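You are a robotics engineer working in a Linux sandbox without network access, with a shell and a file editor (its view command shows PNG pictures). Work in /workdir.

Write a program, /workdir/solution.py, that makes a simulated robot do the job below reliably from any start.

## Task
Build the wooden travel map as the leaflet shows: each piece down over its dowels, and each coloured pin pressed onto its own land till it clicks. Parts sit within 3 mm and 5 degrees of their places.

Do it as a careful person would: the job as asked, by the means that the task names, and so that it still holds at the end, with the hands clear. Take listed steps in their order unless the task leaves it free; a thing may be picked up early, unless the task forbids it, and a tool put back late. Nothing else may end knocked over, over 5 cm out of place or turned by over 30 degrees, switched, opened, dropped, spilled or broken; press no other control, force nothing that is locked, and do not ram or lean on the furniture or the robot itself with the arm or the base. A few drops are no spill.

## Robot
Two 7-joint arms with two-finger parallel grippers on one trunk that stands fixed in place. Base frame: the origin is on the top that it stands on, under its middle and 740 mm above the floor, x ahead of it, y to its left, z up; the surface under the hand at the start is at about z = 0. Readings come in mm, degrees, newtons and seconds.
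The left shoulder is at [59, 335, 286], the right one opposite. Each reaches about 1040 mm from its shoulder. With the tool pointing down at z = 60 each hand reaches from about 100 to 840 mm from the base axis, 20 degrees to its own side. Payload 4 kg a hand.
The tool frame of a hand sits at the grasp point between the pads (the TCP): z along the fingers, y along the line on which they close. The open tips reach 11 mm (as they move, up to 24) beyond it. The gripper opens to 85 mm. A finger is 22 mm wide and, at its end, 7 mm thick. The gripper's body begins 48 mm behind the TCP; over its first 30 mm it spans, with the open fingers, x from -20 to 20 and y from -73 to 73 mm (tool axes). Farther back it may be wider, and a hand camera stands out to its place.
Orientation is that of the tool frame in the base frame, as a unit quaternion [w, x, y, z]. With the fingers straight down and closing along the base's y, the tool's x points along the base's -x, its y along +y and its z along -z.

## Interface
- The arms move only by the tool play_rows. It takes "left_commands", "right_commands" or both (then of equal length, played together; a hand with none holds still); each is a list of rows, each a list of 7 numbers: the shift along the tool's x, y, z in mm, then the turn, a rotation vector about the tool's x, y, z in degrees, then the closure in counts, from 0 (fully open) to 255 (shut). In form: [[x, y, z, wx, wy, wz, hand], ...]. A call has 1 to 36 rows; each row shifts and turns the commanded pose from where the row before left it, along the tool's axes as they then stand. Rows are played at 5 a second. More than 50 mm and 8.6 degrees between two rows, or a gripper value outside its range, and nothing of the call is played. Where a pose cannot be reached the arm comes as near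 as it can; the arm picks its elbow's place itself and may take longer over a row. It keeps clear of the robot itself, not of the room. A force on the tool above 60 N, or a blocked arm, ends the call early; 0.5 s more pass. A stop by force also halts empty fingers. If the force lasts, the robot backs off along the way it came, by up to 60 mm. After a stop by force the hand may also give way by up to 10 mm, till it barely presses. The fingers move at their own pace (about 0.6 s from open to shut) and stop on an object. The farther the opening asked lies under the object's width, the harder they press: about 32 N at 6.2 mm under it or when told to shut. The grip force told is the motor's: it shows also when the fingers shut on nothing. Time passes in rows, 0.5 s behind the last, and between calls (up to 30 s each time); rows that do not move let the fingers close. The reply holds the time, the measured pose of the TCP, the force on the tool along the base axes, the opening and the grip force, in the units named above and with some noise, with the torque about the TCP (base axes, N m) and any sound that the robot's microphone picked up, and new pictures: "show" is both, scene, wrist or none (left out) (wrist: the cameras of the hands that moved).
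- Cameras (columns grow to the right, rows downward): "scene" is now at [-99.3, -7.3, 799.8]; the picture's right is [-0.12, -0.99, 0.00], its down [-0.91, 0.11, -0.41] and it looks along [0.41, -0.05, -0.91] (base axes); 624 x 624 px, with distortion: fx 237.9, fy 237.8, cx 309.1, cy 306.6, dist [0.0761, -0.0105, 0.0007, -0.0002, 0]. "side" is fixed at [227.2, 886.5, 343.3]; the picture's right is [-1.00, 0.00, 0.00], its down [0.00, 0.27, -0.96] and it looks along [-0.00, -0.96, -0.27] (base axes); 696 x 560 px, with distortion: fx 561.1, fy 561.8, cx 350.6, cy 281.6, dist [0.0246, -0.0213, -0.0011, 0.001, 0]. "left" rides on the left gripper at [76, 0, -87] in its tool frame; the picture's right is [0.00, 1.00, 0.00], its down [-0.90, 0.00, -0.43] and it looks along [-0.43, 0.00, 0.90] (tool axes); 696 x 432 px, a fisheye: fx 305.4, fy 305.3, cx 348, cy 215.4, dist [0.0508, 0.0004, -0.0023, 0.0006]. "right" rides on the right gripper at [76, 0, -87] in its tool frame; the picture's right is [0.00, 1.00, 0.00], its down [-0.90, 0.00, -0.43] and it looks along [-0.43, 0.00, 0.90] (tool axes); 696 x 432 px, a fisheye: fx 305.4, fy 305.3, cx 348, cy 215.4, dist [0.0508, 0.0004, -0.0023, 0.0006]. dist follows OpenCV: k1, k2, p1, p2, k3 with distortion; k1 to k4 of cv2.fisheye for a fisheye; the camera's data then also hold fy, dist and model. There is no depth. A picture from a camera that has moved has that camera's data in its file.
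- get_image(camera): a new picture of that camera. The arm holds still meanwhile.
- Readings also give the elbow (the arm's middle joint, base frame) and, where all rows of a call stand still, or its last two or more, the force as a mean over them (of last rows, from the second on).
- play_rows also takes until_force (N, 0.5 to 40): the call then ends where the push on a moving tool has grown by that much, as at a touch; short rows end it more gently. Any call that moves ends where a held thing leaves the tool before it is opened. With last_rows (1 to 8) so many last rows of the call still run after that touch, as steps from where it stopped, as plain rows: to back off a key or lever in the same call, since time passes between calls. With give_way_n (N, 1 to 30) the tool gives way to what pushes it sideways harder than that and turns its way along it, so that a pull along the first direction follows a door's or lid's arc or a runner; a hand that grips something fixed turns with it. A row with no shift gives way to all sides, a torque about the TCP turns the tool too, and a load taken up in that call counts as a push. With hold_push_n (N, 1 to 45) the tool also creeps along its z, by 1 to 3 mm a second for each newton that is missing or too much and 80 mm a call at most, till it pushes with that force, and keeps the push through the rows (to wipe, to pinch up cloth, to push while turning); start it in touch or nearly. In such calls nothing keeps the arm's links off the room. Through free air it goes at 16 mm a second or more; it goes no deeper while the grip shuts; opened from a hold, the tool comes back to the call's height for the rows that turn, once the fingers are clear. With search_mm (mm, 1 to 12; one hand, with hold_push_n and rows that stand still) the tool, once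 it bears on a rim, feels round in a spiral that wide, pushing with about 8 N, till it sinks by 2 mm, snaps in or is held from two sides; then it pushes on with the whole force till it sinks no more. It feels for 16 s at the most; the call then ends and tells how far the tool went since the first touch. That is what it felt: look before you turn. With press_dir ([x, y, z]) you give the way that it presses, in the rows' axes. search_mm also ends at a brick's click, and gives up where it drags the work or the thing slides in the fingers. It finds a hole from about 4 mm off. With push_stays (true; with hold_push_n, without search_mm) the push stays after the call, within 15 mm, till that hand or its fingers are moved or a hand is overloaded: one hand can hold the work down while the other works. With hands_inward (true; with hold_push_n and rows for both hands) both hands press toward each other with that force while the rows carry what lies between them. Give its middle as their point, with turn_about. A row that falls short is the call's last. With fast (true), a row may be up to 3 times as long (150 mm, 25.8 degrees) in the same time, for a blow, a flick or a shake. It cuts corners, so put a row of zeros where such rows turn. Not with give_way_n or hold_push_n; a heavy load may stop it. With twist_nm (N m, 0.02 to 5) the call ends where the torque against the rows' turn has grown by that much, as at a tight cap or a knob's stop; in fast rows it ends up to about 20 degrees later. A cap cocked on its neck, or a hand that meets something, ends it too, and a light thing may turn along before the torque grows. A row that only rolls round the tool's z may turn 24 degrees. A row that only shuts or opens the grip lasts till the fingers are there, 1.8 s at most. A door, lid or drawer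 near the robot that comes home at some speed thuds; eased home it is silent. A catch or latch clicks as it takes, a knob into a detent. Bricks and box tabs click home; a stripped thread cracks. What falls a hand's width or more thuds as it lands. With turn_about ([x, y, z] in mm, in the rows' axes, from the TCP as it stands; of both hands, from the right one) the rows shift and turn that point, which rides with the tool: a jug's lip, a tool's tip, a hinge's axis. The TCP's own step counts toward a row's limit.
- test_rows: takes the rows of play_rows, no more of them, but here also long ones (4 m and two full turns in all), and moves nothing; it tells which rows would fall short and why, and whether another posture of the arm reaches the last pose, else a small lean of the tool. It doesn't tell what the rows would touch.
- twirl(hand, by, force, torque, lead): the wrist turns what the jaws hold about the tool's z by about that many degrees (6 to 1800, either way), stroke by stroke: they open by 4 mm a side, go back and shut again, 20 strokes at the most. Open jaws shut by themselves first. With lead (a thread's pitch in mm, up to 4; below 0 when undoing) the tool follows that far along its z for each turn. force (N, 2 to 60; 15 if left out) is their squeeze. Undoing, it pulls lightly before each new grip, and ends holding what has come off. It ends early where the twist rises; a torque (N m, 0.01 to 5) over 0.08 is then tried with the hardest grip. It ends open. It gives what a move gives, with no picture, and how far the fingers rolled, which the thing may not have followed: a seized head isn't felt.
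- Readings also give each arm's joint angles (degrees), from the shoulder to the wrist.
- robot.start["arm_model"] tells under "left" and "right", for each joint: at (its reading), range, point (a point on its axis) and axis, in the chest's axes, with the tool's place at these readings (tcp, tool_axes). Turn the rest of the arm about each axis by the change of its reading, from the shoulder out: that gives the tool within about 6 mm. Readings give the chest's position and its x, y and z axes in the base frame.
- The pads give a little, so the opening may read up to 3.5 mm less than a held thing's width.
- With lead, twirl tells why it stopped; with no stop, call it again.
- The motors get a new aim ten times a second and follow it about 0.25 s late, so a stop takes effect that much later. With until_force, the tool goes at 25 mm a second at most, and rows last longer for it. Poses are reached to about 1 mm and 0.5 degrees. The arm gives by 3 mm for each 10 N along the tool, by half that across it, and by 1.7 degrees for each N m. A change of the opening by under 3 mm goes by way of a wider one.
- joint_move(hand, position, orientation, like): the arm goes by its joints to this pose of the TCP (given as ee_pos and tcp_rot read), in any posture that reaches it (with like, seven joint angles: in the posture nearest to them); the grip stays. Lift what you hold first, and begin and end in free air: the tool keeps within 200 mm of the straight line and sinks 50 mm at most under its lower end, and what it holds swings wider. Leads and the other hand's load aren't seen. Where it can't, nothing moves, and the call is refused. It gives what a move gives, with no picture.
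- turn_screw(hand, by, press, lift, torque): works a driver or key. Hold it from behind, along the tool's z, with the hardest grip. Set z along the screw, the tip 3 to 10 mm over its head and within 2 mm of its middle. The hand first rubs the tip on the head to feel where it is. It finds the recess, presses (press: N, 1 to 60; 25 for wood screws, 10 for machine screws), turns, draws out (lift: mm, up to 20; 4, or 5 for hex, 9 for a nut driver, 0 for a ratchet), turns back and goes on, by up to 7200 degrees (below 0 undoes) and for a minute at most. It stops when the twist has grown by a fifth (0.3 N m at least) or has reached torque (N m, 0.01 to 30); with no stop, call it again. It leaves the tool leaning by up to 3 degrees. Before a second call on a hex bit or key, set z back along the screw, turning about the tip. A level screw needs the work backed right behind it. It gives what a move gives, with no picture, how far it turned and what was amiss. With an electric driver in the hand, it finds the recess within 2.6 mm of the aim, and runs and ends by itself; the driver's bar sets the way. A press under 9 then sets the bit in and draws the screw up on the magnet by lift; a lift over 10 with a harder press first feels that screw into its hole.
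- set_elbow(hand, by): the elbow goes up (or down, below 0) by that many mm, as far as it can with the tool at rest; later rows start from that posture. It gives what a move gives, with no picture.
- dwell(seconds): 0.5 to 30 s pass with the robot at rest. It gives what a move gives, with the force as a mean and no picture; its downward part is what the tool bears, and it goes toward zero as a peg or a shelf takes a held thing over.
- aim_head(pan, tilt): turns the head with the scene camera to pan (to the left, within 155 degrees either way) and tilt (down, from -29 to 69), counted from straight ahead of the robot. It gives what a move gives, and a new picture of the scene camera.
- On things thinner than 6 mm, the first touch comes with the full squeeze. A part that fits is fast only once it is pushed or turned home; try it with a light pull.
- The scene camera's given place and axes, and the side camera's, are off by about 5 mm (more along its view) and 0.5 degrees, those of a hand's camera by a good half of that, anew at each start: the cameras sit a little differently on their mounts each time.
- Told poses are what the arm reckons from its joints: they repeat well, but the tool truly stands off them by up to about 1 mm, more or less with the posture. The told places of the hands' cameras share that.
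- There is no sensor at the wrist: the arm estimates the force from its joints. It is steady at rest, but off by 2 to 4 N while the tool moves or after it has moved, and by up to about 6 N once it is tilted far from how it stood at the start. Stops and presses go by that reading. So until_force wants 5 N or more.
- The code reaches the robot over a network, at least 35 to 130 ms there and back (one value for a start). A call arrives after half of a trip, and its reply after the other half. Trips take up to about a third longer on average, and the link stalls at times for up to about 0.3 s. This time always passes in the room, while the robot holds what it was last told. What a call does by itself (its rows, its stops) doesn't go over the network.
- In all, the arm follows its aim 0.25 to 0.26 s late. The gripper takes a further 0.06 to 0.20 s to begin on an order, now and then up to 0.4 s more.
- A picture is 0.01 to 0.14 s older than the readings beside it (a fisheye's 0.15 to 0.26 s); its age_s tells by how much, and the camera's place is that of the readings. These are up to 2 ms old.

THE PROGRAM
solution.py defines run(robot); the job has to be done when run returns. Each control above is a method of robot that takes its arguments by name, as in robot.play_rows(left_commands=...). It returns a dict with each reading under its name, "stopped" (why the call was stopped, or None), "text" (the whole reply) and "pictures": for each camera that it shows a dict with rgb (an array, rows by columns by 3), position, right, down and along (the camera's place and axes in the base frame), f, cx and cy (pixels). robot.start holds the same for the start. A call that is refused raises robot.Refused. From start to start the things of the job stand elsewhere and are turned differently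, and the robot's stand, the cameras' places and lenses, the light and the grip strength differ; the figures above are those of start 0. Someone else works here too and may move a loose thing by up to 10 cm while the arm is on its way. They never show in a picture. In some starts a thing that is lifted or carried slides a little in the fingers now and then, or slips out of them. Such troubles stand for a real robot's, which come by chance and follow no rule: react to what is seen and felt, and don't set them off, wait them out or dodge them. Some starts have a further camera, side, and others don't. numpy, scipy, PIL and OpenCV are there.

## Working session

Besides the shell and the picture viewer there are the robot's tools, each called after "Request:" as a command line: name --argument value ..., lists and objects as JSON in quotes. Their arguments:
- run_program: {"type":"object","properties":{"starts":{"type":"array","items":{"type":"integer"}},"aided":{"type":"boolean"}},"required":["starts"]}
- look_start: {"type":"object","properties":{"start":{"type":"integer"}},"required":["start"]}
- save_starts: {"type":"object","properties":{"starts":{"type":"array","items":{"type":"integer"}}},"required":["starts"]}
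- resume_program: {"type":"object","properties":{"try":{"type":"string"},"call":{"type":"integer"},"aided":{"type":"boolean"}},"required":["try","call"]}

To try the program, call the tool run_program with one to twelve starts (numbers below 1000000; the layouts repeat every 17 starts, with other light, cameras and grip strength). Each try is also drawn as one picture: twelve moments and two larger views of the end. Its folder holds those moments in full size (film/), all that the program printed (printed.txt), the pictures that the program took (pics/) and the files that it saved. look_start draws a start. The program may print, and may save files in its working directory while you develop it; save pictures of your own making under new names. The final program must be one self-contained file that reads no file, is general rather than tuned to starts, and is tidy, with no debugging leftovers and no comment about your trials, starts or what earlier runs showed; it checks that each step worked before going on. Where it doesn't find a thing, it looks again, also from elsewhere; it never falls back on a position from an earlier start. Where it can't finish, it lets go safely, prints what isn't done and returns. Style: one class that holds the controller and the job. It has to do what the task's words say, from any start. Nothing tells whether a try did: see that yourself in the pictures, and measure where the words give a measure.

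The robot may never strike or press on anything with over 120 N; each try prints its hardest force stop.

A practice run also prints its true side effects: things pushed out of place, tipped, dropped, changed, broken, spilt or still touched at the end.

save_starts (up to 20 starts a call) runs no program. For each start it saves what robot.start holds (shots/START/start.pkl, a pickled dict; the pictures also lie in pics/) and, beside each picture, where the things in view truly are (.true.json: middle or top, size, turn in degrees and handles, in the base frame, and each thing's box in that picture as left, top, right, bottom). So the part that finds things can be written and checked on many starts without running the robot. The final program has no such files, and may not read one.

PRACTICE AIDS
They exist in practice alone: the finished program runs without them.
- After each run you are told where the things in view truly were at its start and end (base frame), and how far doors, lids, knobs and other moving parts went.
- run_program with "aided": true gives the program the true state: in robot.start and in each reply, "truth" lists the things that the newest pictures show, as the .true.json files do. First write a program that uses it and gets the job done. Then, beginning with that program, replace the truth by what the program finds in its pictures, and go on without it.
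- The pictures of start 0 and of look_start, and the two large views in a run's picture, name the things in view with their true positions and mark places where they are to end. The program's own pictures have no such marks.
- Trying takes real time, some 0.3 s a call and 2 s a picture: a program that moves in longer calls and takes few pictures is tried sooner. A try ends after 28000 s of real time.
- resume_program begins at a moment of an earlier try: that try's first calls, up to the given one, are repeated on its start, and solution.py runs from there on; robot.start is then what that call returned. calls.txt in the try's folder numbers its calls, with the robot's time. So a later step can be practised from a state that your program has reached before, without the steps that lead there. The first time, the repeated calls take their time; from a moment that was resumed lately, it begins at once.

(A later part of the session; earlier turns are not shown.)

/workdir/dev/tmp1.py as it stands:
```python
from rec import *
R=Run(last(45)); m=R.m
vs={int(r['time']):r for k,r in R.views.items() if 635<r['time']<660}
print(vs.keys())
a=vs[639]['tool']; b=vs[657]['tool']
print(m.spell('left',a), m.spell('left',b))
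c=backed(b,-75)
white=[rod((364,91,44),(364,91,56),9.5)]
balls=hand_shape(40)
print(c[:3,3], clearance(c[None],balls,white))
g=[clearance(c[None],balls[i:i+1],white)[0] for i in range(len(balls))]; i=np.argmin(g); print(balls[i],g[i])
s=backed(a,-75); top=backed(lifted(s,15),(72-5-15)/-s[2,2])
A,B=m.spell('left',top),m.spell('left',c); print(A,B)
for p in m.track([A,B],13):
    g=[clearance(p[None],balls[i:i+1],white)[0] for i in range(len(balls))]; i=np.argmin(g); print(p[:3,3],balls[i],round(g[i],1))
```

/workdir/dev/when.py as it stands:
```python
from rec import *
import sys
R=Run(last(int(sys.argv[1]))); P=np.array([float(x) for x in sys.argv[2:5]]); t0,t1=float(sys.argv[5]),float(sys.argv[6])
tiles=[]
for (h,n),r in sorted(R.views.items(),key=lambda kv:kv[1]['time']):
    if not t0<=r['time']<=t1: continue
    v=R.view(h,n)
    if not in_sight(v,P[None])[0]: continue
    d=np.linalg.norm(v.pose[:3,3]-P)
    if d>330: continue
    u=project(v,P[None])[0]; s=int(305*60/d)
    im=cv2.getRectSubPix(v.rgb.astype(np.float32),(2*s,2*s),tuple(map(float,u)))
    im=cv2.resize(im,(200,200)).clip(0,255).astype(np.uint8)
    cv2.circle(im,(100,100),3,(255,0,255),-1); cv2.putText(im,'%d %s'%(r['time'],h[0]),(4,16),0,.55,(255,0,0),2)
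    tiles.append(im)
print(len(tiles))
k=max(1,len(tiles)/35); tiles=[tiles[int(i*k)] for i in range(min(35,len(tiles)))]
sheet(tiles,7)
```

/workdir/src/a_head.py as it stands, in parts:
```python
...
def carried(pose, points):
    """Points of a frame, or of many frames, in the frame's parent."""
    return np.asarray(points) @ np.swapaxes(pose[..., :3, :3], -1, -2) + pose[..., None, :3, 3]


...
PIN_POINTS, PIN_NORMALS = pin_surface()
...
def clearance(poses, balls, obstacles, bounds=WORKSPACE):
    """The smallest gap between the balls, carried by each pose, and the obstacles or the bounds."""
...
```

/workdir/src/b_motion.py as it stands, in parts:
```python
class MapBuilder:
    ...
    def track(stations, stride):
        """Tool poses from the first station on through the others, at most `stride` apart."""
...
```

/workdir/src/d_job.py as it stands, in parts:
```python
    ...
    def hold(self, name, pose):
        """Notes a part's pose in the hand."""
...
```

```bash
cd /workdir/dev; cat >> tmp1.py <<'E'
f=[f for f in R.follows if f['name']=='green' and 638<f['time']<641][0]
pin=f['out']; print(pin)
held=np.linalg.inv(s)@pin; print(held)
m.hold('green',held)
for p in m.track([A,B],13):
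    pts=carried(p@held,PIN_POINTS); d=np.linalg.norm(pts-np.c_[np.full(len(pts),364),np.full(len(pts),91),pts[:,2].clip(44,56)],axis=1).min()-9.5
    print(p[:3,3],round(clearance(p[None],m.held.balls,white)[0],1),round(d,1),round(pts[:,2].min(),1))
E
python3 tmp1.py | tail -42
```

```text
[430.69 133.91  97.84] [-8.  23.5 20.4  3.6] 58.3
[438.48 140.28  97.92] [-8.  23.5 20.4  3.6] 67.1
[446.27 146.64  97.99] [-8.  23.5 20.4  3.6] 76.3
[[  0.01  -0.07  -1.   265.36]
 [ -0.    -1.     0.07 -54.81]
 [ -1.     0.    -0.01   6.45]
 [  0.     0.     0.     1.  ]]
[[-0.54 -0.02 -0.84 10.05]
 [-0.    1.   -0.02  0.51]
 [ 0.84 -0.01 -0.54 33.16]
 [ 0.    0.    0.    1.  ]]
[212.61 -44.35  95.75] 506.7 171.7 63.7
[220.39 -37.99  95.83] 499.8 161.9 63.6
[228.18 -31.62  95.9 ] 492.9 152.1 63.6
[235.97 -25.25  95.98] 486.0 142.4 63.1
[243.76 -18.89  96.05] 479.2 132.8 62.4
[251.55 -12.52  96.12] 472.5 123.2 61.7
[259.34  -6.15  96.2 ] 465.7 113.7 61.1
[267.13   0.21  96.27] 459.0 104.3 60.5
[274.92   6.58  96.35] 452.3 94.9 60.0
[282.71  12.95  96.42] 445.7 85.6 59.6
[290.49  19.31  96.5 ] 439.0 76.3 59.1
[298.28  25.68  96.57] 69.8 67.2 58.8
[306.07  32.05  96.65] 60.6 58.1 58.5
[313.86  38.41  96.72] 51.6 49.0 58.2
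[321.65  44.78  96.8 ] 42.6 40.1 58.0
[329.44  51.14  96.87] 33.8 31.3 57.9
[337.23  57.51  96.95] 25.1 22.6 57.8
[345.02  63.88  97.02] 16.6 14.2 57.8
[352.81  70.24  97.1 ] 8.6 6.4 57.8
[360.59  76.61  97.17] 1.6 -0.5 57.9
[368.38  82.98  97.24] -2.8 -5.5 58.1
[376.17  89.34  97.32] -2.0 -2.6 58.2
[383.96  95.71  97.39] 3.3 3.3 58.5
[391.75 102.08  97.47] 9.1 9.0 58.8
[399.54 108.44  97.54] 15.4 15.5 59.1
[407.33 114.81  97.62] 22.9 22.9 59.5
[415.12 121.18  97.69] 31.0 31.1 60.0
[422.91 127.54  97.77] 39.6 39.6 60.5
[430.69 133.91  97.84] 48.4 48.5 61.1
[438.48 140.28  97.92] 57.4 57.5 61.7
[446.27 146.64  97.99] 66.6 66.6 62.4
```

```bash
cd /workdir; grep -v "  try" runs/015_start37/log.txt | grep -n -A200 "plan orange" | head -120 | cut -c1-170; cat src/t_drop.py; cat tmp/drop.json
```

```text
262:  917 plan orange left 0.01 True 33.98 [168.9  -45.97  35.12  49.33   0.     0.  ] [ 464.45 -145.72   69.72   51.35    0.01    0.  ]
263-  928 follow orange 0.99 [-1.87 -0.32 -0.04  0.    0.   -0.  ] 0.88
264-  931 align [ 0.28  0.38  0.01 -0.15  0.31  0.37]
265-  933 grip orange 18.8 [ 0.32  0.74  0.31 -0.36 -0.04  0.37]
266-  936 DROP orange [269.6  -80.27 105.84]
267-  939 LOST orange None [269.8 -80.4 105.4]
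268-  939 RESULT orange False 939.3
269-  953 locate orange 0.97 [ 126.45 -119.47    6.97]
270:  953 plan orange left 4.4 True 33.99 [ 156.38 -117.15   26.41  184.44  -42.94    0.  ] [ 449.14 -148.79   68.31  191.35   39.99    0.  ]
271-  961 follow orange 0.91 [-0.31 -0.89  0.04 -0.79  0.49 -0.  ] 0.94
272-  965 align [ 0.04 -0.07 -0.68 -0.07  0.05  0.02]
273-  967 grip orange 18.8 [ 0.8  -0.17  0.11 -0.07  0.05  0.02]
274-  973 follow orange 0.89 [-0.77  0.13  0.11 -0.03 -1.02 -0.  ] 0.88
275-  973 follow Asia 0.87 [ 0.12  1.67  0.32 -0.09  0.03  0.7 ] 0.63
276-  973 seat orange [-0.    0.    0.32] [  2.71  -0.1  -35.31  -0.11   0.55   0.  ]
277-  975 align [-0.1   0.13  0.22  0.26 -0.4   0.29]
278-  978 lower 4.73 True False [ 1.3 -0.7  2. ] [ 0.9 -0.6]
279-  982 follow orange 0.56 [-2.38  0.07 -0.14  0.14  0.17  0.  ] 0.83
280-  982 follow orange 0.58 [ 2.53 -6.78  0.57  0.53  0.02 -0.  ] 0.93
281-  982 RESULT orange False 981.5
282- 1000 locate orange 0.69 [ 469.29 -151.93   40.35]
283- 1015 locate orange 0.7 [ 471.34 -153.39   41.68]
284- 1030 lower 1.18 False False [ 0.4 -4.6 12.1] [ 2.3 -3.5]
285- 1030 PRESS orange False 2.08
286- 1032 RESULT orange False 1031.6
287- 1049 locate orange 0.93 [ 468.23 -150.43   44.23]
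288- 1063 lower 2.38 False False [-0.8 -2.6 13.7] [ 1.9 -2.6]
289- 1064 PRESS orange False 2.68
290- 1065 RESULT orange False 1064.7
291- 1075 locate orange 0.73 [ 467.82 -149.38   37.94]
292- 1099 locate orange 0.83 [ 468.16 -149.37   41.64]
293- 1113 lower 0.48 False False [ 0.3 -1.6 11.5] [ 1.5 -2.5]
294- 1114 PRESS orange False 1.28
295- 1115 RESULT orange True 1115.0
296- 1115 plan purple right 0.23 True 33.98 [ 320.22 -300.13   32.66 -160.45  -10.      0.  ] [ 364.94 -190.77   70.09 -158.77   -9.88    0.12]
297- 1124 follow purple 0.97 [ 0.08 -0.58  0.01 -0.   -0.    0.  ] 0.9
298- 1130 align [ 0.27  0.55 -0.41  0.16 -0.08  0.08]
299- 1132 grip purple 18.8 [ 0.27  0.55 -0.41  0.16 -0.08  0.08]
300- 1134 SHIFT purple
301- 1136 follow purple 0.94 [ 0.   -0.83 -0.14 -0.66  1.57  0.  ] 0.94
302- 1136 follow Australia 0.0 [ 0.  0.  0.  0.  0. -0.] 0.0
303- 1136 follow Australia 0.0 [ 0.  0.  0. -0. -0. -0.] 0.0
304- 1146 lower 0.05 True False [-0.8 -1.1  0.7] [0.4 0.1]
305- 1161 locate Australia 0.87 [ 365.32 -192.9    15.77]
306- 1161 locate compass rose 0.77 [355.05 105.88  16.02]
307- 1161 locate white 0.83 [501.57  11.99  38.13]
308- 1161 locate red 0.95 [452.34  79.64  37.02]
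309- 1161 locate yellow 0.83 [373.88  22.87  35.55]
310- 1161 locate green 0.96 [410.58 -63.38  36.5 ]
311- 1161 locate blue 0.95 [479.43 -66.67  37.91]
312- 1161 locate orange 0.89 [ 468.13 -145.14   37.49]
313- 1161 BOARD [419.55 -35.89  15.12] 14
314- 1161 RESULT purple False 1160.8
315- 1190 locate purple 1.0 [ 318.83 -299.47   -1.6 ]
316- 1190 plan purple left 0.23 True 33.98 [ 317.85 -299.64   32.02  189.93   10.      0.  ] [ 364.24 -193.04   69.76  192.15    9.99    0.  ]
317- 1199 follow purple 0.93 [-0.76 -0.46  0.03 -0.    0.    0.  ] 0.97
318- 1202 align [ 0.36 -0.25 -0.09 -0.14 -0.16 -0.14]
319- 1204 grip purple 18.8 [ 0.46 -0.23 -0.07 -0.14 -0.16 -0.14]
320- 1207 DROP purple [ 333.68 -249.21  105.64]
321- 1210 LOST purple None [ 334.5 -249.2  105.8]
322- 1210 RESULT purple False 1209.8
323- 1229 locate purple 0.95 [ 333.85 -240.94   29.99]
324- 1229 plan purple right 7.73 True 33.99 [ 331.99 -216.17   51.54  -85.71  -33.01    0.  ] [ 379.51 -207.01   63.79  -47.86   49.85    0.12]
325- 1233 follow purple 0.95 [ 6.73 -1.85  0.86  0.36 -0.93  0.  ] 0.98
326- 1236 TOUCH purple stopped in row 5 (right hand): the force on the tool changed by as much as was asked; the commanded pose now lies on the row's line, as far along a
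327- 1239 RESULT purple False 1239.1
328- 1263 locate purple 0.92 [ 334.02 -240.69   31.13]
329- 1263 plan purple right 9.73 True 33.99 [ 332.63 -216.7    51.41  -86.67  -33.04    0.  ] [ 378.74 -206.16   62.82  -47.86   49.85    0.12]
330- 1267 follow purple 0.73 [ 5.53 -1.45  1.   -0.42  3.55  0.01] 0.94
331- 1267 follow purple 0.98 [ 8.07 -1.6   0.62 -1.28 -2.52 -0.  ] 0.97
332- 1271 TOUCH purple stopped in row 4 (right hand): the force on the tool changed by as much as was asked; the commanded pose now lies on the row's line, as far along a
333- 1274 RESULT purple False 1273.6
334- 1296 locate purple 0.9 [ 334.01 -239.89   28.52]
335- 1296 plan purple left 6.79 False 33.99 [ 332.41 -218.48   50.17   94.26    3.     -0.  ] [ 164.37 -174.93   28.59  173.3     3.      0.  ]
336- 1319 follow purple 0.94 [ 5.11 -0.01  0.08 -2.24  3.44 -0.  ] 0.99
337- 1326 align [-0.74  1.98  2.83 -0.31 -0.16 -0.  ]
338- 1327 grip purple 16.8 [-1.1   5.74  4.84 -0.62 -0.83  0.39]
339- 1329 LOST purple stopped in row 5 (left hand): the held thing left the tool; the commanded pose is now the measured one [ 329.6 -215.4   68.7]
340- 1332 RESULT purple False 1332.2
341- 1346 locate purple 0.93 [ 332.35 -246.69   22.12]
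342- 1346 plan purple left 12.21 False 43.77 [ 330.74 -233.2    44.08   10.    -20.     -0.  ] [244.36 185.84  28.9  140.18 -20.    -0.01]
343- 1363 follow purple 0.97 [-0.29  1.03  0.69 -2.02 -8.15  0.  ] 1.0
344- 1367 align [ 0.37  0.1   0.25  0.39  0.47 -0.19]
345- 1369 grip purple 28.4 [ 0.37  0.1   0.25  0.39  0.47 -0.19]
346- 1377 follow purple 0.85 [ 1.43 -4.27 -0.66 -0.24  4.85  0.01] 0.92
347- 1382 lower -0.05 False False [ 0.5 -0.8  6. ] [ 0.8 -0.2]
348- 1386 RESULT purple True 1386.1
349- 1386 plan purple left 4.23 True 33.99 [233.56 172.98  26.58  49.31 -42.77   0.  ] [ 374.78 -180.52   68.33   52.15   40.01    0.01]
350- 1391 follow purple 0.96 [-0.63  2.09 -0.37  0.42  0.32 -0.  ] 0.96
351- 1394 align [-0.14 -0.39 -0.4   0.17 -0.37 -0.14]
352- 1396 grip purple 18.8 [-0.31 -0.4  -0.37  0.17 -0.37 -0.14]
353- 1402 follow purple 1.0 [-0.42 -0.57 -0.5   0.76 -0.09 -0.  ] 0.97
354- 1402 follow Australia 0.97 [ 0.04 -1.95  0.48 -0.01 -0.01 -0.58] 0.61
355- 1402 seat purple [-0.    0.    0.48] [  2.18  -1.72 -35.78  -1.14  -0.12  -0.  ]
356- 1404 align [-0.06 -0.35 -0.37  0.04 -0.11  0.04]
357- 1407 lower -1.74 False True [-1.   1.  10.4] [ 0.2 -0.1]
358- 1411 follow purple 0.93 [-0.93 -0.76 -0.2  -0.24 -0.34  0.  ] 0.95
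359- 1411 RESULT purple True 1410.9
360- 1421 locate compass rose 0.8 [351.91 106.37  13.89]
361- 1421 locate white 0.84 [499.45  12.23  36.65]
362- 1421 locate red 0.97 [450.    79.87  36.22]
363- 1421 locate yellow 0.66 [370.96  22.11  31.46]
364- 1421 locate green 0.95 [408.5  -62.65  36.62]
365- 1421 locate blue 0.95 [477.01 -66.18  35.99]
366- 1421 locate orange 0.78 [ 467.4  -149.2    34.99]
367- 1421 locate purple 0.81 [ 362.34 -192.93   34.16]
368- 1421 BOARD [417.31 -36.01  15.12] 15

    def log(self, *a):
        print('%5.0f' % self.now['time'], file=open('log.txt', 'a'), *[np.round(np.float64(x), 2) if isinstance(x, (float, np.ndarray, np.floating)) else x for x in a])


def run(robot):
    """Development only: goes on from a run whose pieces are seated, and lets each pin fall once or twice."""
    import pickle, json
    np.set_printoptions(precision=2, suppress=True, linewidth=200)
    cfg = json.load(open('/workdir/tmp/drop.json'))
    m = MapBuilder(robot)
    R = pickle.load(open('/workdir/runs/%s/record.pkl' % cfg['run'], 'rb'))
    for k in R:
        if k != 'record': setattr(m, k, R[k])
    for kind, r in reversed(R['record']):
        if kind == 'follow' and r['name'] in PINS: m.where[r['name']] = r['pose']
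    m.done = list(LANDS)
    record, view0, follow0, put0 = [], m.view, m.follow, m.put
    def view(camera):
        v = view0(camera); v.n = len([r for r in record if r[0] == 'view' and r[1]['hand'] == camera]); v.time = m.now['time']
        record.append(('view', {k: x for k, x in vars(v).items() if k not in ('rgb', 'images')}))
        return v
    def follow(name, v, pose, slack):
        out = follow0(name, v, pose, slack)
        record.append(('follow', dict(name=name, hand=v.hand, n=v.n, pose=pose, slack=slack, out=out, held=m.held and m.held.name, done=list(m.done), time=m.now['time'])))
        return out
    rng, left = np.random.default_rng(cfg['seed']), dict.fromkeys(PINS, cfg['times'])
    def put(plan):
        if not plan.final or not left[plan.name]: return put0(plan)
        left[plan.name] -= 1
        p = carried(m.board['left'], [(*(rng.uniform(-1, 1, 2) * (BOARD_HALF + cfg['margin'])), 0)])[0]
        p[0] = min(p[0], m.board['left'][0, 3] + 90); p[2] = 75
        goal = m.tool_for(frame(p) @ frame(-plan.goal[:3, 3]) @ plan.goal)
        m.travel(plan.hand, goal @ frame(pitch=rng.uniform(-7, 7)))
        m.log('DROP', plan.name, p)
        m.grip(plan.hand, 40); m.grip(plan.hand, 0); m.still_holds(plan.hand)
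        return False
    m.view, m.follow, m.put, m.prepare = view, follow, put, lambda: True
    try:
        m.build()
    finally:
        pickle.dump(dict(record=record, **{k: getattr(m, k) for k in ('board', 'leaflet', 'mount', 'cast', 'table_hue', 'where', 'bare')}), open('record.pkl', 'wb'))
{"run":"011_start23","seed":1,"times":1,"margin":15}
```

```bash
cd /workdir; for d in runs/01[1-5]*; do grep -h -A1 -B3 "lower" $d/log.txt 2>/dev/null | awk -v d=$d '/seat (white|red|yellow|green|blue|orange|purple)/{s=$0} /lower/{ if(s!="") print d, s, "|", $0; s=""}'; done | awk '{print}' | sed 's/runs\///; s/seat //' | cut -c1-190 | awk -F'|' '{split($1,a," "); print a[1],a[3],$2}' | awk '{print $5,$6,$7}' | sort -n | awk '{printf "%s %s %s; ", $1,substr($2,1,1),substr($3,1,1)} END{print NR}'
```

```text
-3.17 F T; -3.11 F T; -2.49 F T; -2.31 F T; -2.24 F T; -2.03 F T; -2.02 F T; -1.96 F T; -1.92 F T; -1.85 F T; -1.82 F T; -1.77 F T; -1.74 F T; -1.74 F T; -1.71 F T; -1.7 F T; -1.68 F T; -1.67 F T; -1.67 F T; -1.66 F T; -1.65 F T; -1.63 F T; -1.59 F T; -1.55 F T; -1.52 F T; -1.5 F T; -1.49 F T; -1.41 F T; -1.41 F T; -1.39 F T; -1.37 F T; -1.37 F T; -1.37 F T; -1.29 T T; -1.28 F T; -1.27 F T; -1.24 T T; -1.23 F T; -1.23 F T; -1.2 F T; -1.13 F T; -1.1 F T; -1.06 F T; -0.97 F T; -0.96 T T; -0.94 T T; -0.93 F T; -0.89 F T; -0.85 F T; -0.82 T T; -0.8 T T; -0.79 F T; -0.77 T T; -0.75 F T; -0.72 F T; -0.69 F T; -0.62 F T; -0.61 F T; -0.61 F T; -0.56 T T; -0.55 F T; -0.55 F T; -0.55 F T; -0.53 F T; -0.51 F T; -0.43 T T; -0.4 F T; -0.39 T T; -0.35 T T; -0.32 F T; -0.31 F T; -0.29 F T; -0.29 T T; -0.26 T T; -0.24 T T; -0.19 T T; -0.18 F T; -0.15 T T; -0.09 F T; -0.06 T T; 0.05 T T; 0.07 F T; 0.12 T T; 0.19 F T; 0.22 T T; 0.28 T T; 0.34 F T; 0.36 F T; 0.41 T T; 0.46 T T; 0.68 T T; 0.72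 F T; 0.73 F T; 0.73 T T; 0.74 F T; 0.77 T T; 0.79 T T; 0.82 F T; 1.01 T T; 1.04 F T; 1.34 T T; 1.48 T T; 1.49 T T; 4.73 T F; 7.41 T T; 7.91 T F; 8.72 T F; 8.78 T F; 9.98 T F; 109
```

```bash
cd /workdir/dev; python3 when.py 37 465 -146 45 965 1200; cd ..; grep -h -B6 -A6 -E "lower (7.41|7.91|8.72|8.78|9.98)" runs/01[1-5]*/log.txt | cut -c1-220
```

```text
24
  549 grip red 16.7 [-0.6   0.14  0.22  0.16 -0.25  0.09]
  560 follow red 0.77 [ 0.6  -1.34 -0.15 -2.08  0.1  -0.  ] 0.85
  560 follow red 0.93 [ 4.26 -0.62 -0.69 -0.35 -7.89  0.  ] 0.97
  560 follow North America 0.97 [ 0.79  0.18  0.1   0.01 -0.02  1.02] 0.44
  560 seat red [-0.   0.   0.1] [ -9.61   0.64 -33.93   0.53   7.87  -0.04]
  563 align [-0.11 -0.08 -0.26  0.1  -0.23  0.09]
  566 lower 8.78 True False [-0.1  0.2  2.5] [ 0.  -0.5]
  568 SEARCH [ 0.46 -0.37 -0.22] ['the right tool went since the first touch: [0.7, -0.6, -8.5]', 'heard: snap', 'stopped in row 2 (right hand): it sank and bears again, or is held from two sides; the commanded pose is n
  572 follow red 0.98 [ 0.64  0.42 -0.24 -0.04 -0.38  0.  ] 0.89
  572 RESULT red True 571.7
  572 plan yellow right 0.02 True 33.99 [144.07  63.94  33.04 -65.86   0.     0.  ] [339.89 114.13  69.01 -62.48  -0.16  -0.05]
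  577 follow yellow 0.98 [ 0.05  0.56  0.32  0.   -0.   -0.  ] 0.97
  580 align [ 0.09  0.02 -0.05  0.06  0.1   0.19]
--
  565 align [ 0.15  0.2   0.37 -0.21 -0.03  0.26]
  567 grip yellow 18.8 [ 0.08  0.2   0.55 -0.21 -0.03  0.26]
  572 follow yellow 0.86 [-2.67 -0.24  0.52 -0.74  4.12  0.  ] 0.96
  572 follow South America 0.99 [ 0.8   1.61  0.25 -0.   -0.01 -0.12] 0.72
  572 seat yellow [0.   0.   0.25] [  7.24   0.93 -35.3    0.85  -4.28   0.03]
  573 align [ 0.01 -0.5  -0.08  0.21  0.29 -0.02]
  576 lower 8.72 True False [-0.3  0.2  1.4] [0.1 0.9]
  579 SEARCH [-0.36  0.88  1.52] ['the right tool went since the first touch: [-0.4, -0.4, -5.1]', 'heard: snap', 'stopped in row 2 (right hand): it sank and bears again, or is held from two sides; the commanded pose is 
  583 follow yellow 0.97 [-0.1   0.74  0.81 -0.03 -0.01 -0.  ] 0.99
  583 RESULT yellow True 582.8
  583 plan green right 0.01 True 33.99 [ 206.38  310.17   33.85 -150.      0.      0.  ] [ 389.57   81.15   70.5  -148.54   -0.13    0.07]
  589 follow green 1.0 [ 0.49  0.5   0.4   0.   -0.    0.  ] 1.0
  593 align [-0.13  0.77  0.55 -0.05 -0.25 -0.1 ]
--
  636 align [ 1.32 -0.38  2.77 -0.41 -0.15 -0.  ]
  637 grip yellow 17.2 [ 3.25 -1.23  2.06  0.22  0.27 -0.08]
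  644 follow yellow 0.99 [-1.28  0.51  0.03  1.27  3.15 -0.  ] 0.98
  644 follow South America 0.97 [ 1.81  0.21  0.65 -0.02  0.03 -0.24] 0.72
  644 seat yellow [ 0.   -0.    0.65] [  1.55  -0.09 -35.34  -0.94  -3.07  -0.03]
  645 align [-0.56  0.12  0.28  0.01  0.3   0.23]
  648 lower 9.98 True False [-0.1 -0.1 -0.4] [ 0.3 -0.1]
  651 SEARCH [ 1.78 -0.46  2.58] ['the right tool went since the first touch: [1.6, -0.8, -5.3]', 'heard: snap', 'stopped in row 2 (right hand): it sank and bears again, or is held from two sides; the commanded pose is n
  654 follow yellow 0.87 [ 0.4   0.28  0.33 -0.25  0.28 -0.  ] 0.96
  654 RESULT yellow True 654.0
  654 plan green right 0.0 True 33.98 [193.36 176.58  33.5  -51.08   0.     0.  ] [419.84  59.82  70.   -51.63  -0.07  -0.14]
  659 follow green 0.98 [-0.34 -0.47  0.09 -0.    0.    0.  ] 1.0
  662 align [-0.33 -0.37  0.4   0.31 -0.15 -0.  ]
--
  852 align [-0.18  0.03 -0.62  0.16 -0.2  -0.12]
  853 grip yellow 18.4 [-0.14 -0.06 -0.42  0.16 -0.2  -0.12]
  857 follow yellow 0.83 [ 1.3  -0.38 -1.37 -4.34  3.18 -0.01] 0.98
  857 follow South America 0.99 [ 0.85  1.93  0.36  0.03 -0.02  1.01] 0.89
  857 seat yellow [ 0.   -0.    0.37] [  3.06   2.08 -33.34   4.28  -3.34   0.12]
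  862 align [ 0.03  0.31 -0.2  -0.13 -0.35 -0.1 ]
  864 lower 7.41 True True [2.3 1.  0.7] [ 1.1 -0.4]
  868 follow yellow 0.84 [-2.43 -0.71  0.63  0.26 -0.26 -0.  ] 0.99
  868 RESULT yellow True 867.5
  868 plan green right 0.01 True 33.99 [ 293.42  207.7    32.7  -156.94    0.      0.  ] [ 410.56  -64.44   70.05 -158.75    0.12    0.12]
  872 follow green 1.0 [ 2.31  0.13  0.49  0.   -0.    0.  ] 1.0
  876 align [-0.45  0.09  0.42  0.23  0.05 -0.21]
  878 grip green 18.4 [-0.38  0.45  0.22 -0.11 -0.02  0.13]
--
  741 align [-0.49 -0.43 -0.2   0.02 -0.03  0.23]
  742 grip red 18.8 [-0.44 -0.4  -0.08  0.02 -0.03  0.23]
  748 follow red 0.93 [ 5.19  2.35 -1.73  6.72 10.94  0.  ] 0.91
  748 follow North America 0.84 [-0.95  1.3   0.75  0.04  0.01 -0.03] 0.74
  748 seat red [0.   0.   0.75] [  3.19  -5.82 -32.98  -6.85 -10.79  -0.65]
  750 align [-0.16 -0.49 -0.18  0.18 -0.07  0.01]
  753 lower 7.91 True False [-0.6 -1.1  3.9] [ 0.4 -0.4]
  758 SEARCH [-4.96 -0.86 -1.09] ['the left tool went since the first touch: [-5.2, -0.8, -8.7]', 'stopped in row 2 (left hand): it sank and bears again, or is held from two sides; the commanded pose is now the measured 
  761 follow red 0.0 [ 0.  0.  0.  0. -0. -0.] 0.0
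  761 follow red 0.08 [-1.39  7.33 -1.58 -0.09 -0.02 -0.  ] 0.07
  764 RESULT red False 764.3
  782   try red 0 [0.72 0.67 0.54] [420.19  -9.3   17.42] 1.0
  782   try red 1 [0.95 0.93 0.96] [437.52  -6.03  31.27] 0.12
```

View /workdir/tmp/m.png

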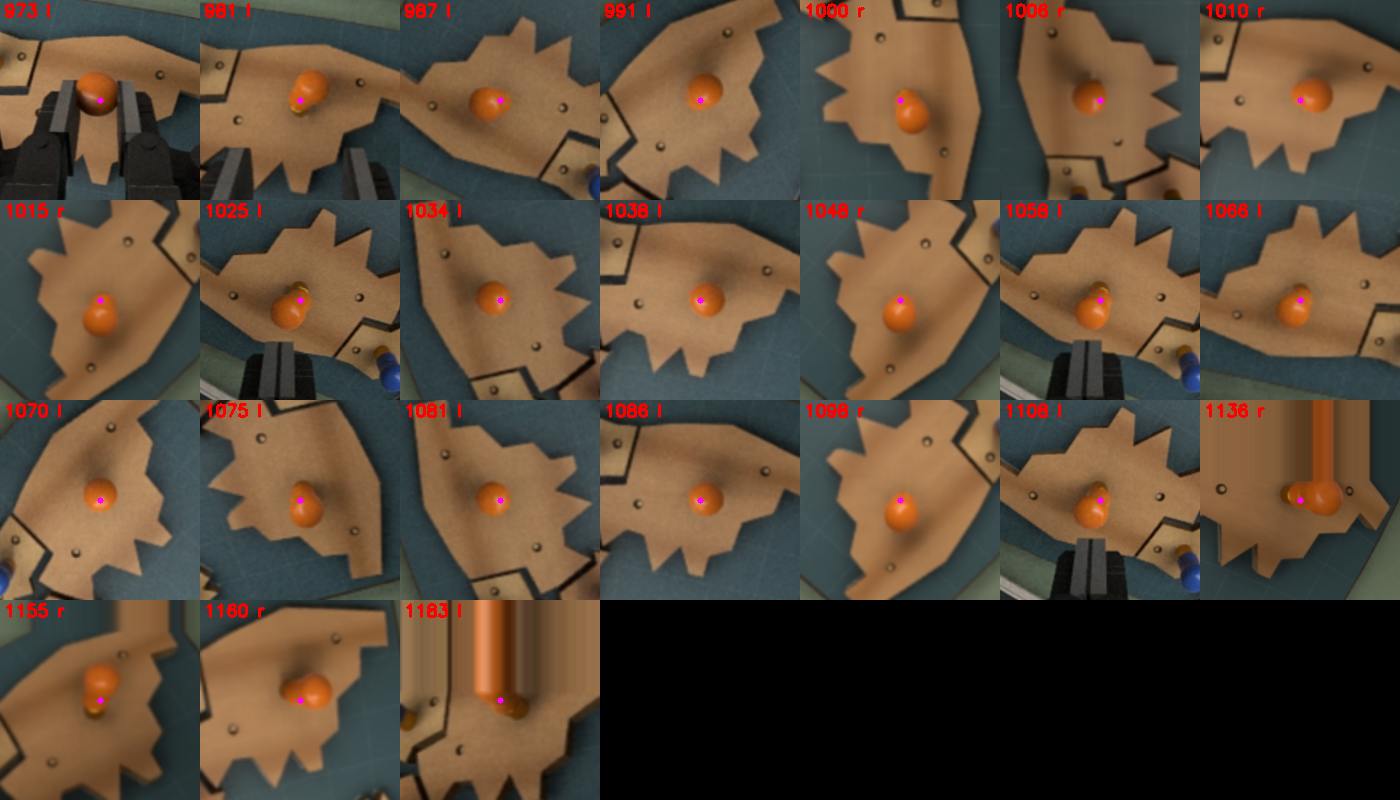

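```bash
cd /workdir/dev; python3 when.py 37 334 -241 25 1210 1365; grep -E "purple" ../runs/015_start37/log.txt | awk '$1>1200 && $1<1350' | cut -c1-200
```

```text
19
 1204 grip purple 18.8 [ 0.46 -0.23 -0.07 -0.14 -0.16 -0.14]
 1207 DROP purple [ 333.68 -249.21  105.64]
 1210 LOST purple None [ 334.5 -249.2  105.8]
 1210 RESULT purple False 1209.8
 1229   try purple 0 [0.71 0.68 0.58] [ 332.9  -222.78   13.26] 1.0
 1229   try purple 1 [0.95 0.99 0.99] [ 333.85 -240.94   29.99] 0.12
 1229   try purple 1 [0.75 0.81 0.7 ] [ 330.09 -214.48   29.27] 0.11
 1229 locate purple 0.95 [ 333.85 -240.94   29.99]
 1229 plan purple right 7.73 True 33.99 [ 331.99 -216.17   51.54  -85.71  -33.01    0.  ] [ 379.51 -207.01   63.79  -47.86   49.85    0.12]
 1233 follow purple 0.95 [ 6.73 -1.85  0.86  0.36 -0.93  0.  ] 0.98
 1236 TOUCH purple stopped in row 5 (right hand): the force on the tool changed by as much as was asked; the commanded pose now lies on the row's line, as far along as the tool got [-0.03 -0.67  5.37 
 1239 RESULT purple False 1239.1
 1263   try purple 0 [0.73 0.51 0.76] [ 333.03 -222.41   13.55] 1.0
 1263   try purple 1 [0.97 0.95 0.95] [ 334.02 -240.69   31.13] 0.12
 1263   try purple 1 [0.69 0.62 0.75] [ 328.21 -214.54   33.27] 0.11
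 1263 locate purple 0.92 [ 334.02 -240.69   31.13]
 1263 plan purple right 9.73 True 33.99 [ 332.63 -216.7    51.41  -86.67  -33.04    0.  ] [ 378.74 -206.16   62.82  -47.86   49.85    0.12]
 1267 follow purple 0.73 [ 5.53 -1.45  1.   -0.42  3.55  0.01] 0.94
 1267 follow purple 0.98 [ 8.07 -1.6   0.62 -1.28 -2.52 -0.  ] 0.97
 1271 TOUCH purple stopped in row 4 (right hand): the force on the tool changed by as much as was asked; the commanded pose now lies on the row's line, as far along as the tool got [-0.04  0.02  6.39 
 1274 RESULT purple False 1273.6
 1296   try purple 0 [0.73 0.58 0.67] [ 332.68 -221.63   10.24] 1.0
 1296   try purple 1 [0.91 0.93 0.96] [ 334.01 -239.89   28.52] 0.12
 1296   try purple 1 [0.34 0.17 0.11] [ 320.17 -213.69   42.69] 0.12
 1296 locate purple 0.9 [ 334.01 -239.89   28.52]
 1296 plan purple left 6.79 False 33.99 [ 332.41 -218.48   50.17   94.26    3.     -0.  ] [ 164.37 -174.93   28.59  173.3     3.      0.  ]
 1319 follow purple 0.94 [ 5.11 -0.01  0.08 -2.24  3.44 -0.  ] 0.99
 1327 grip purple 16.8 [-1.1   5.74  4.84 -0.62 -0.83  0.39]
 1329 LOST purple stopped in row 5 (left hand): the held thing left the tool; the commanded pose is now the measured one [ 329.6 -215.4   68.7]
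 1332 RESULT purple False 1332.2
 1346   try purple 0 [0.67 0.65 0.66] [ 329.36 -228.11    4.77] 1.0
 1346   try purple 1 [0.99 0.95 0.93] [ 332.35 -246.69   22.12] 0.12
 1346   try purple 1 [0.27 0.25 0.3 ] [ 313.69 -218.07   22.15] 0.12
 1346 locate purple 0.93 [ 332.35 -246.69   22.12]
 1346 plan purple left 12.21 False 43.77 [ 330.74 -233.2    44.08   10.    -20.     -0.  ] [244.36 185.84  28.9  140.18 -20.    -0.01]
```

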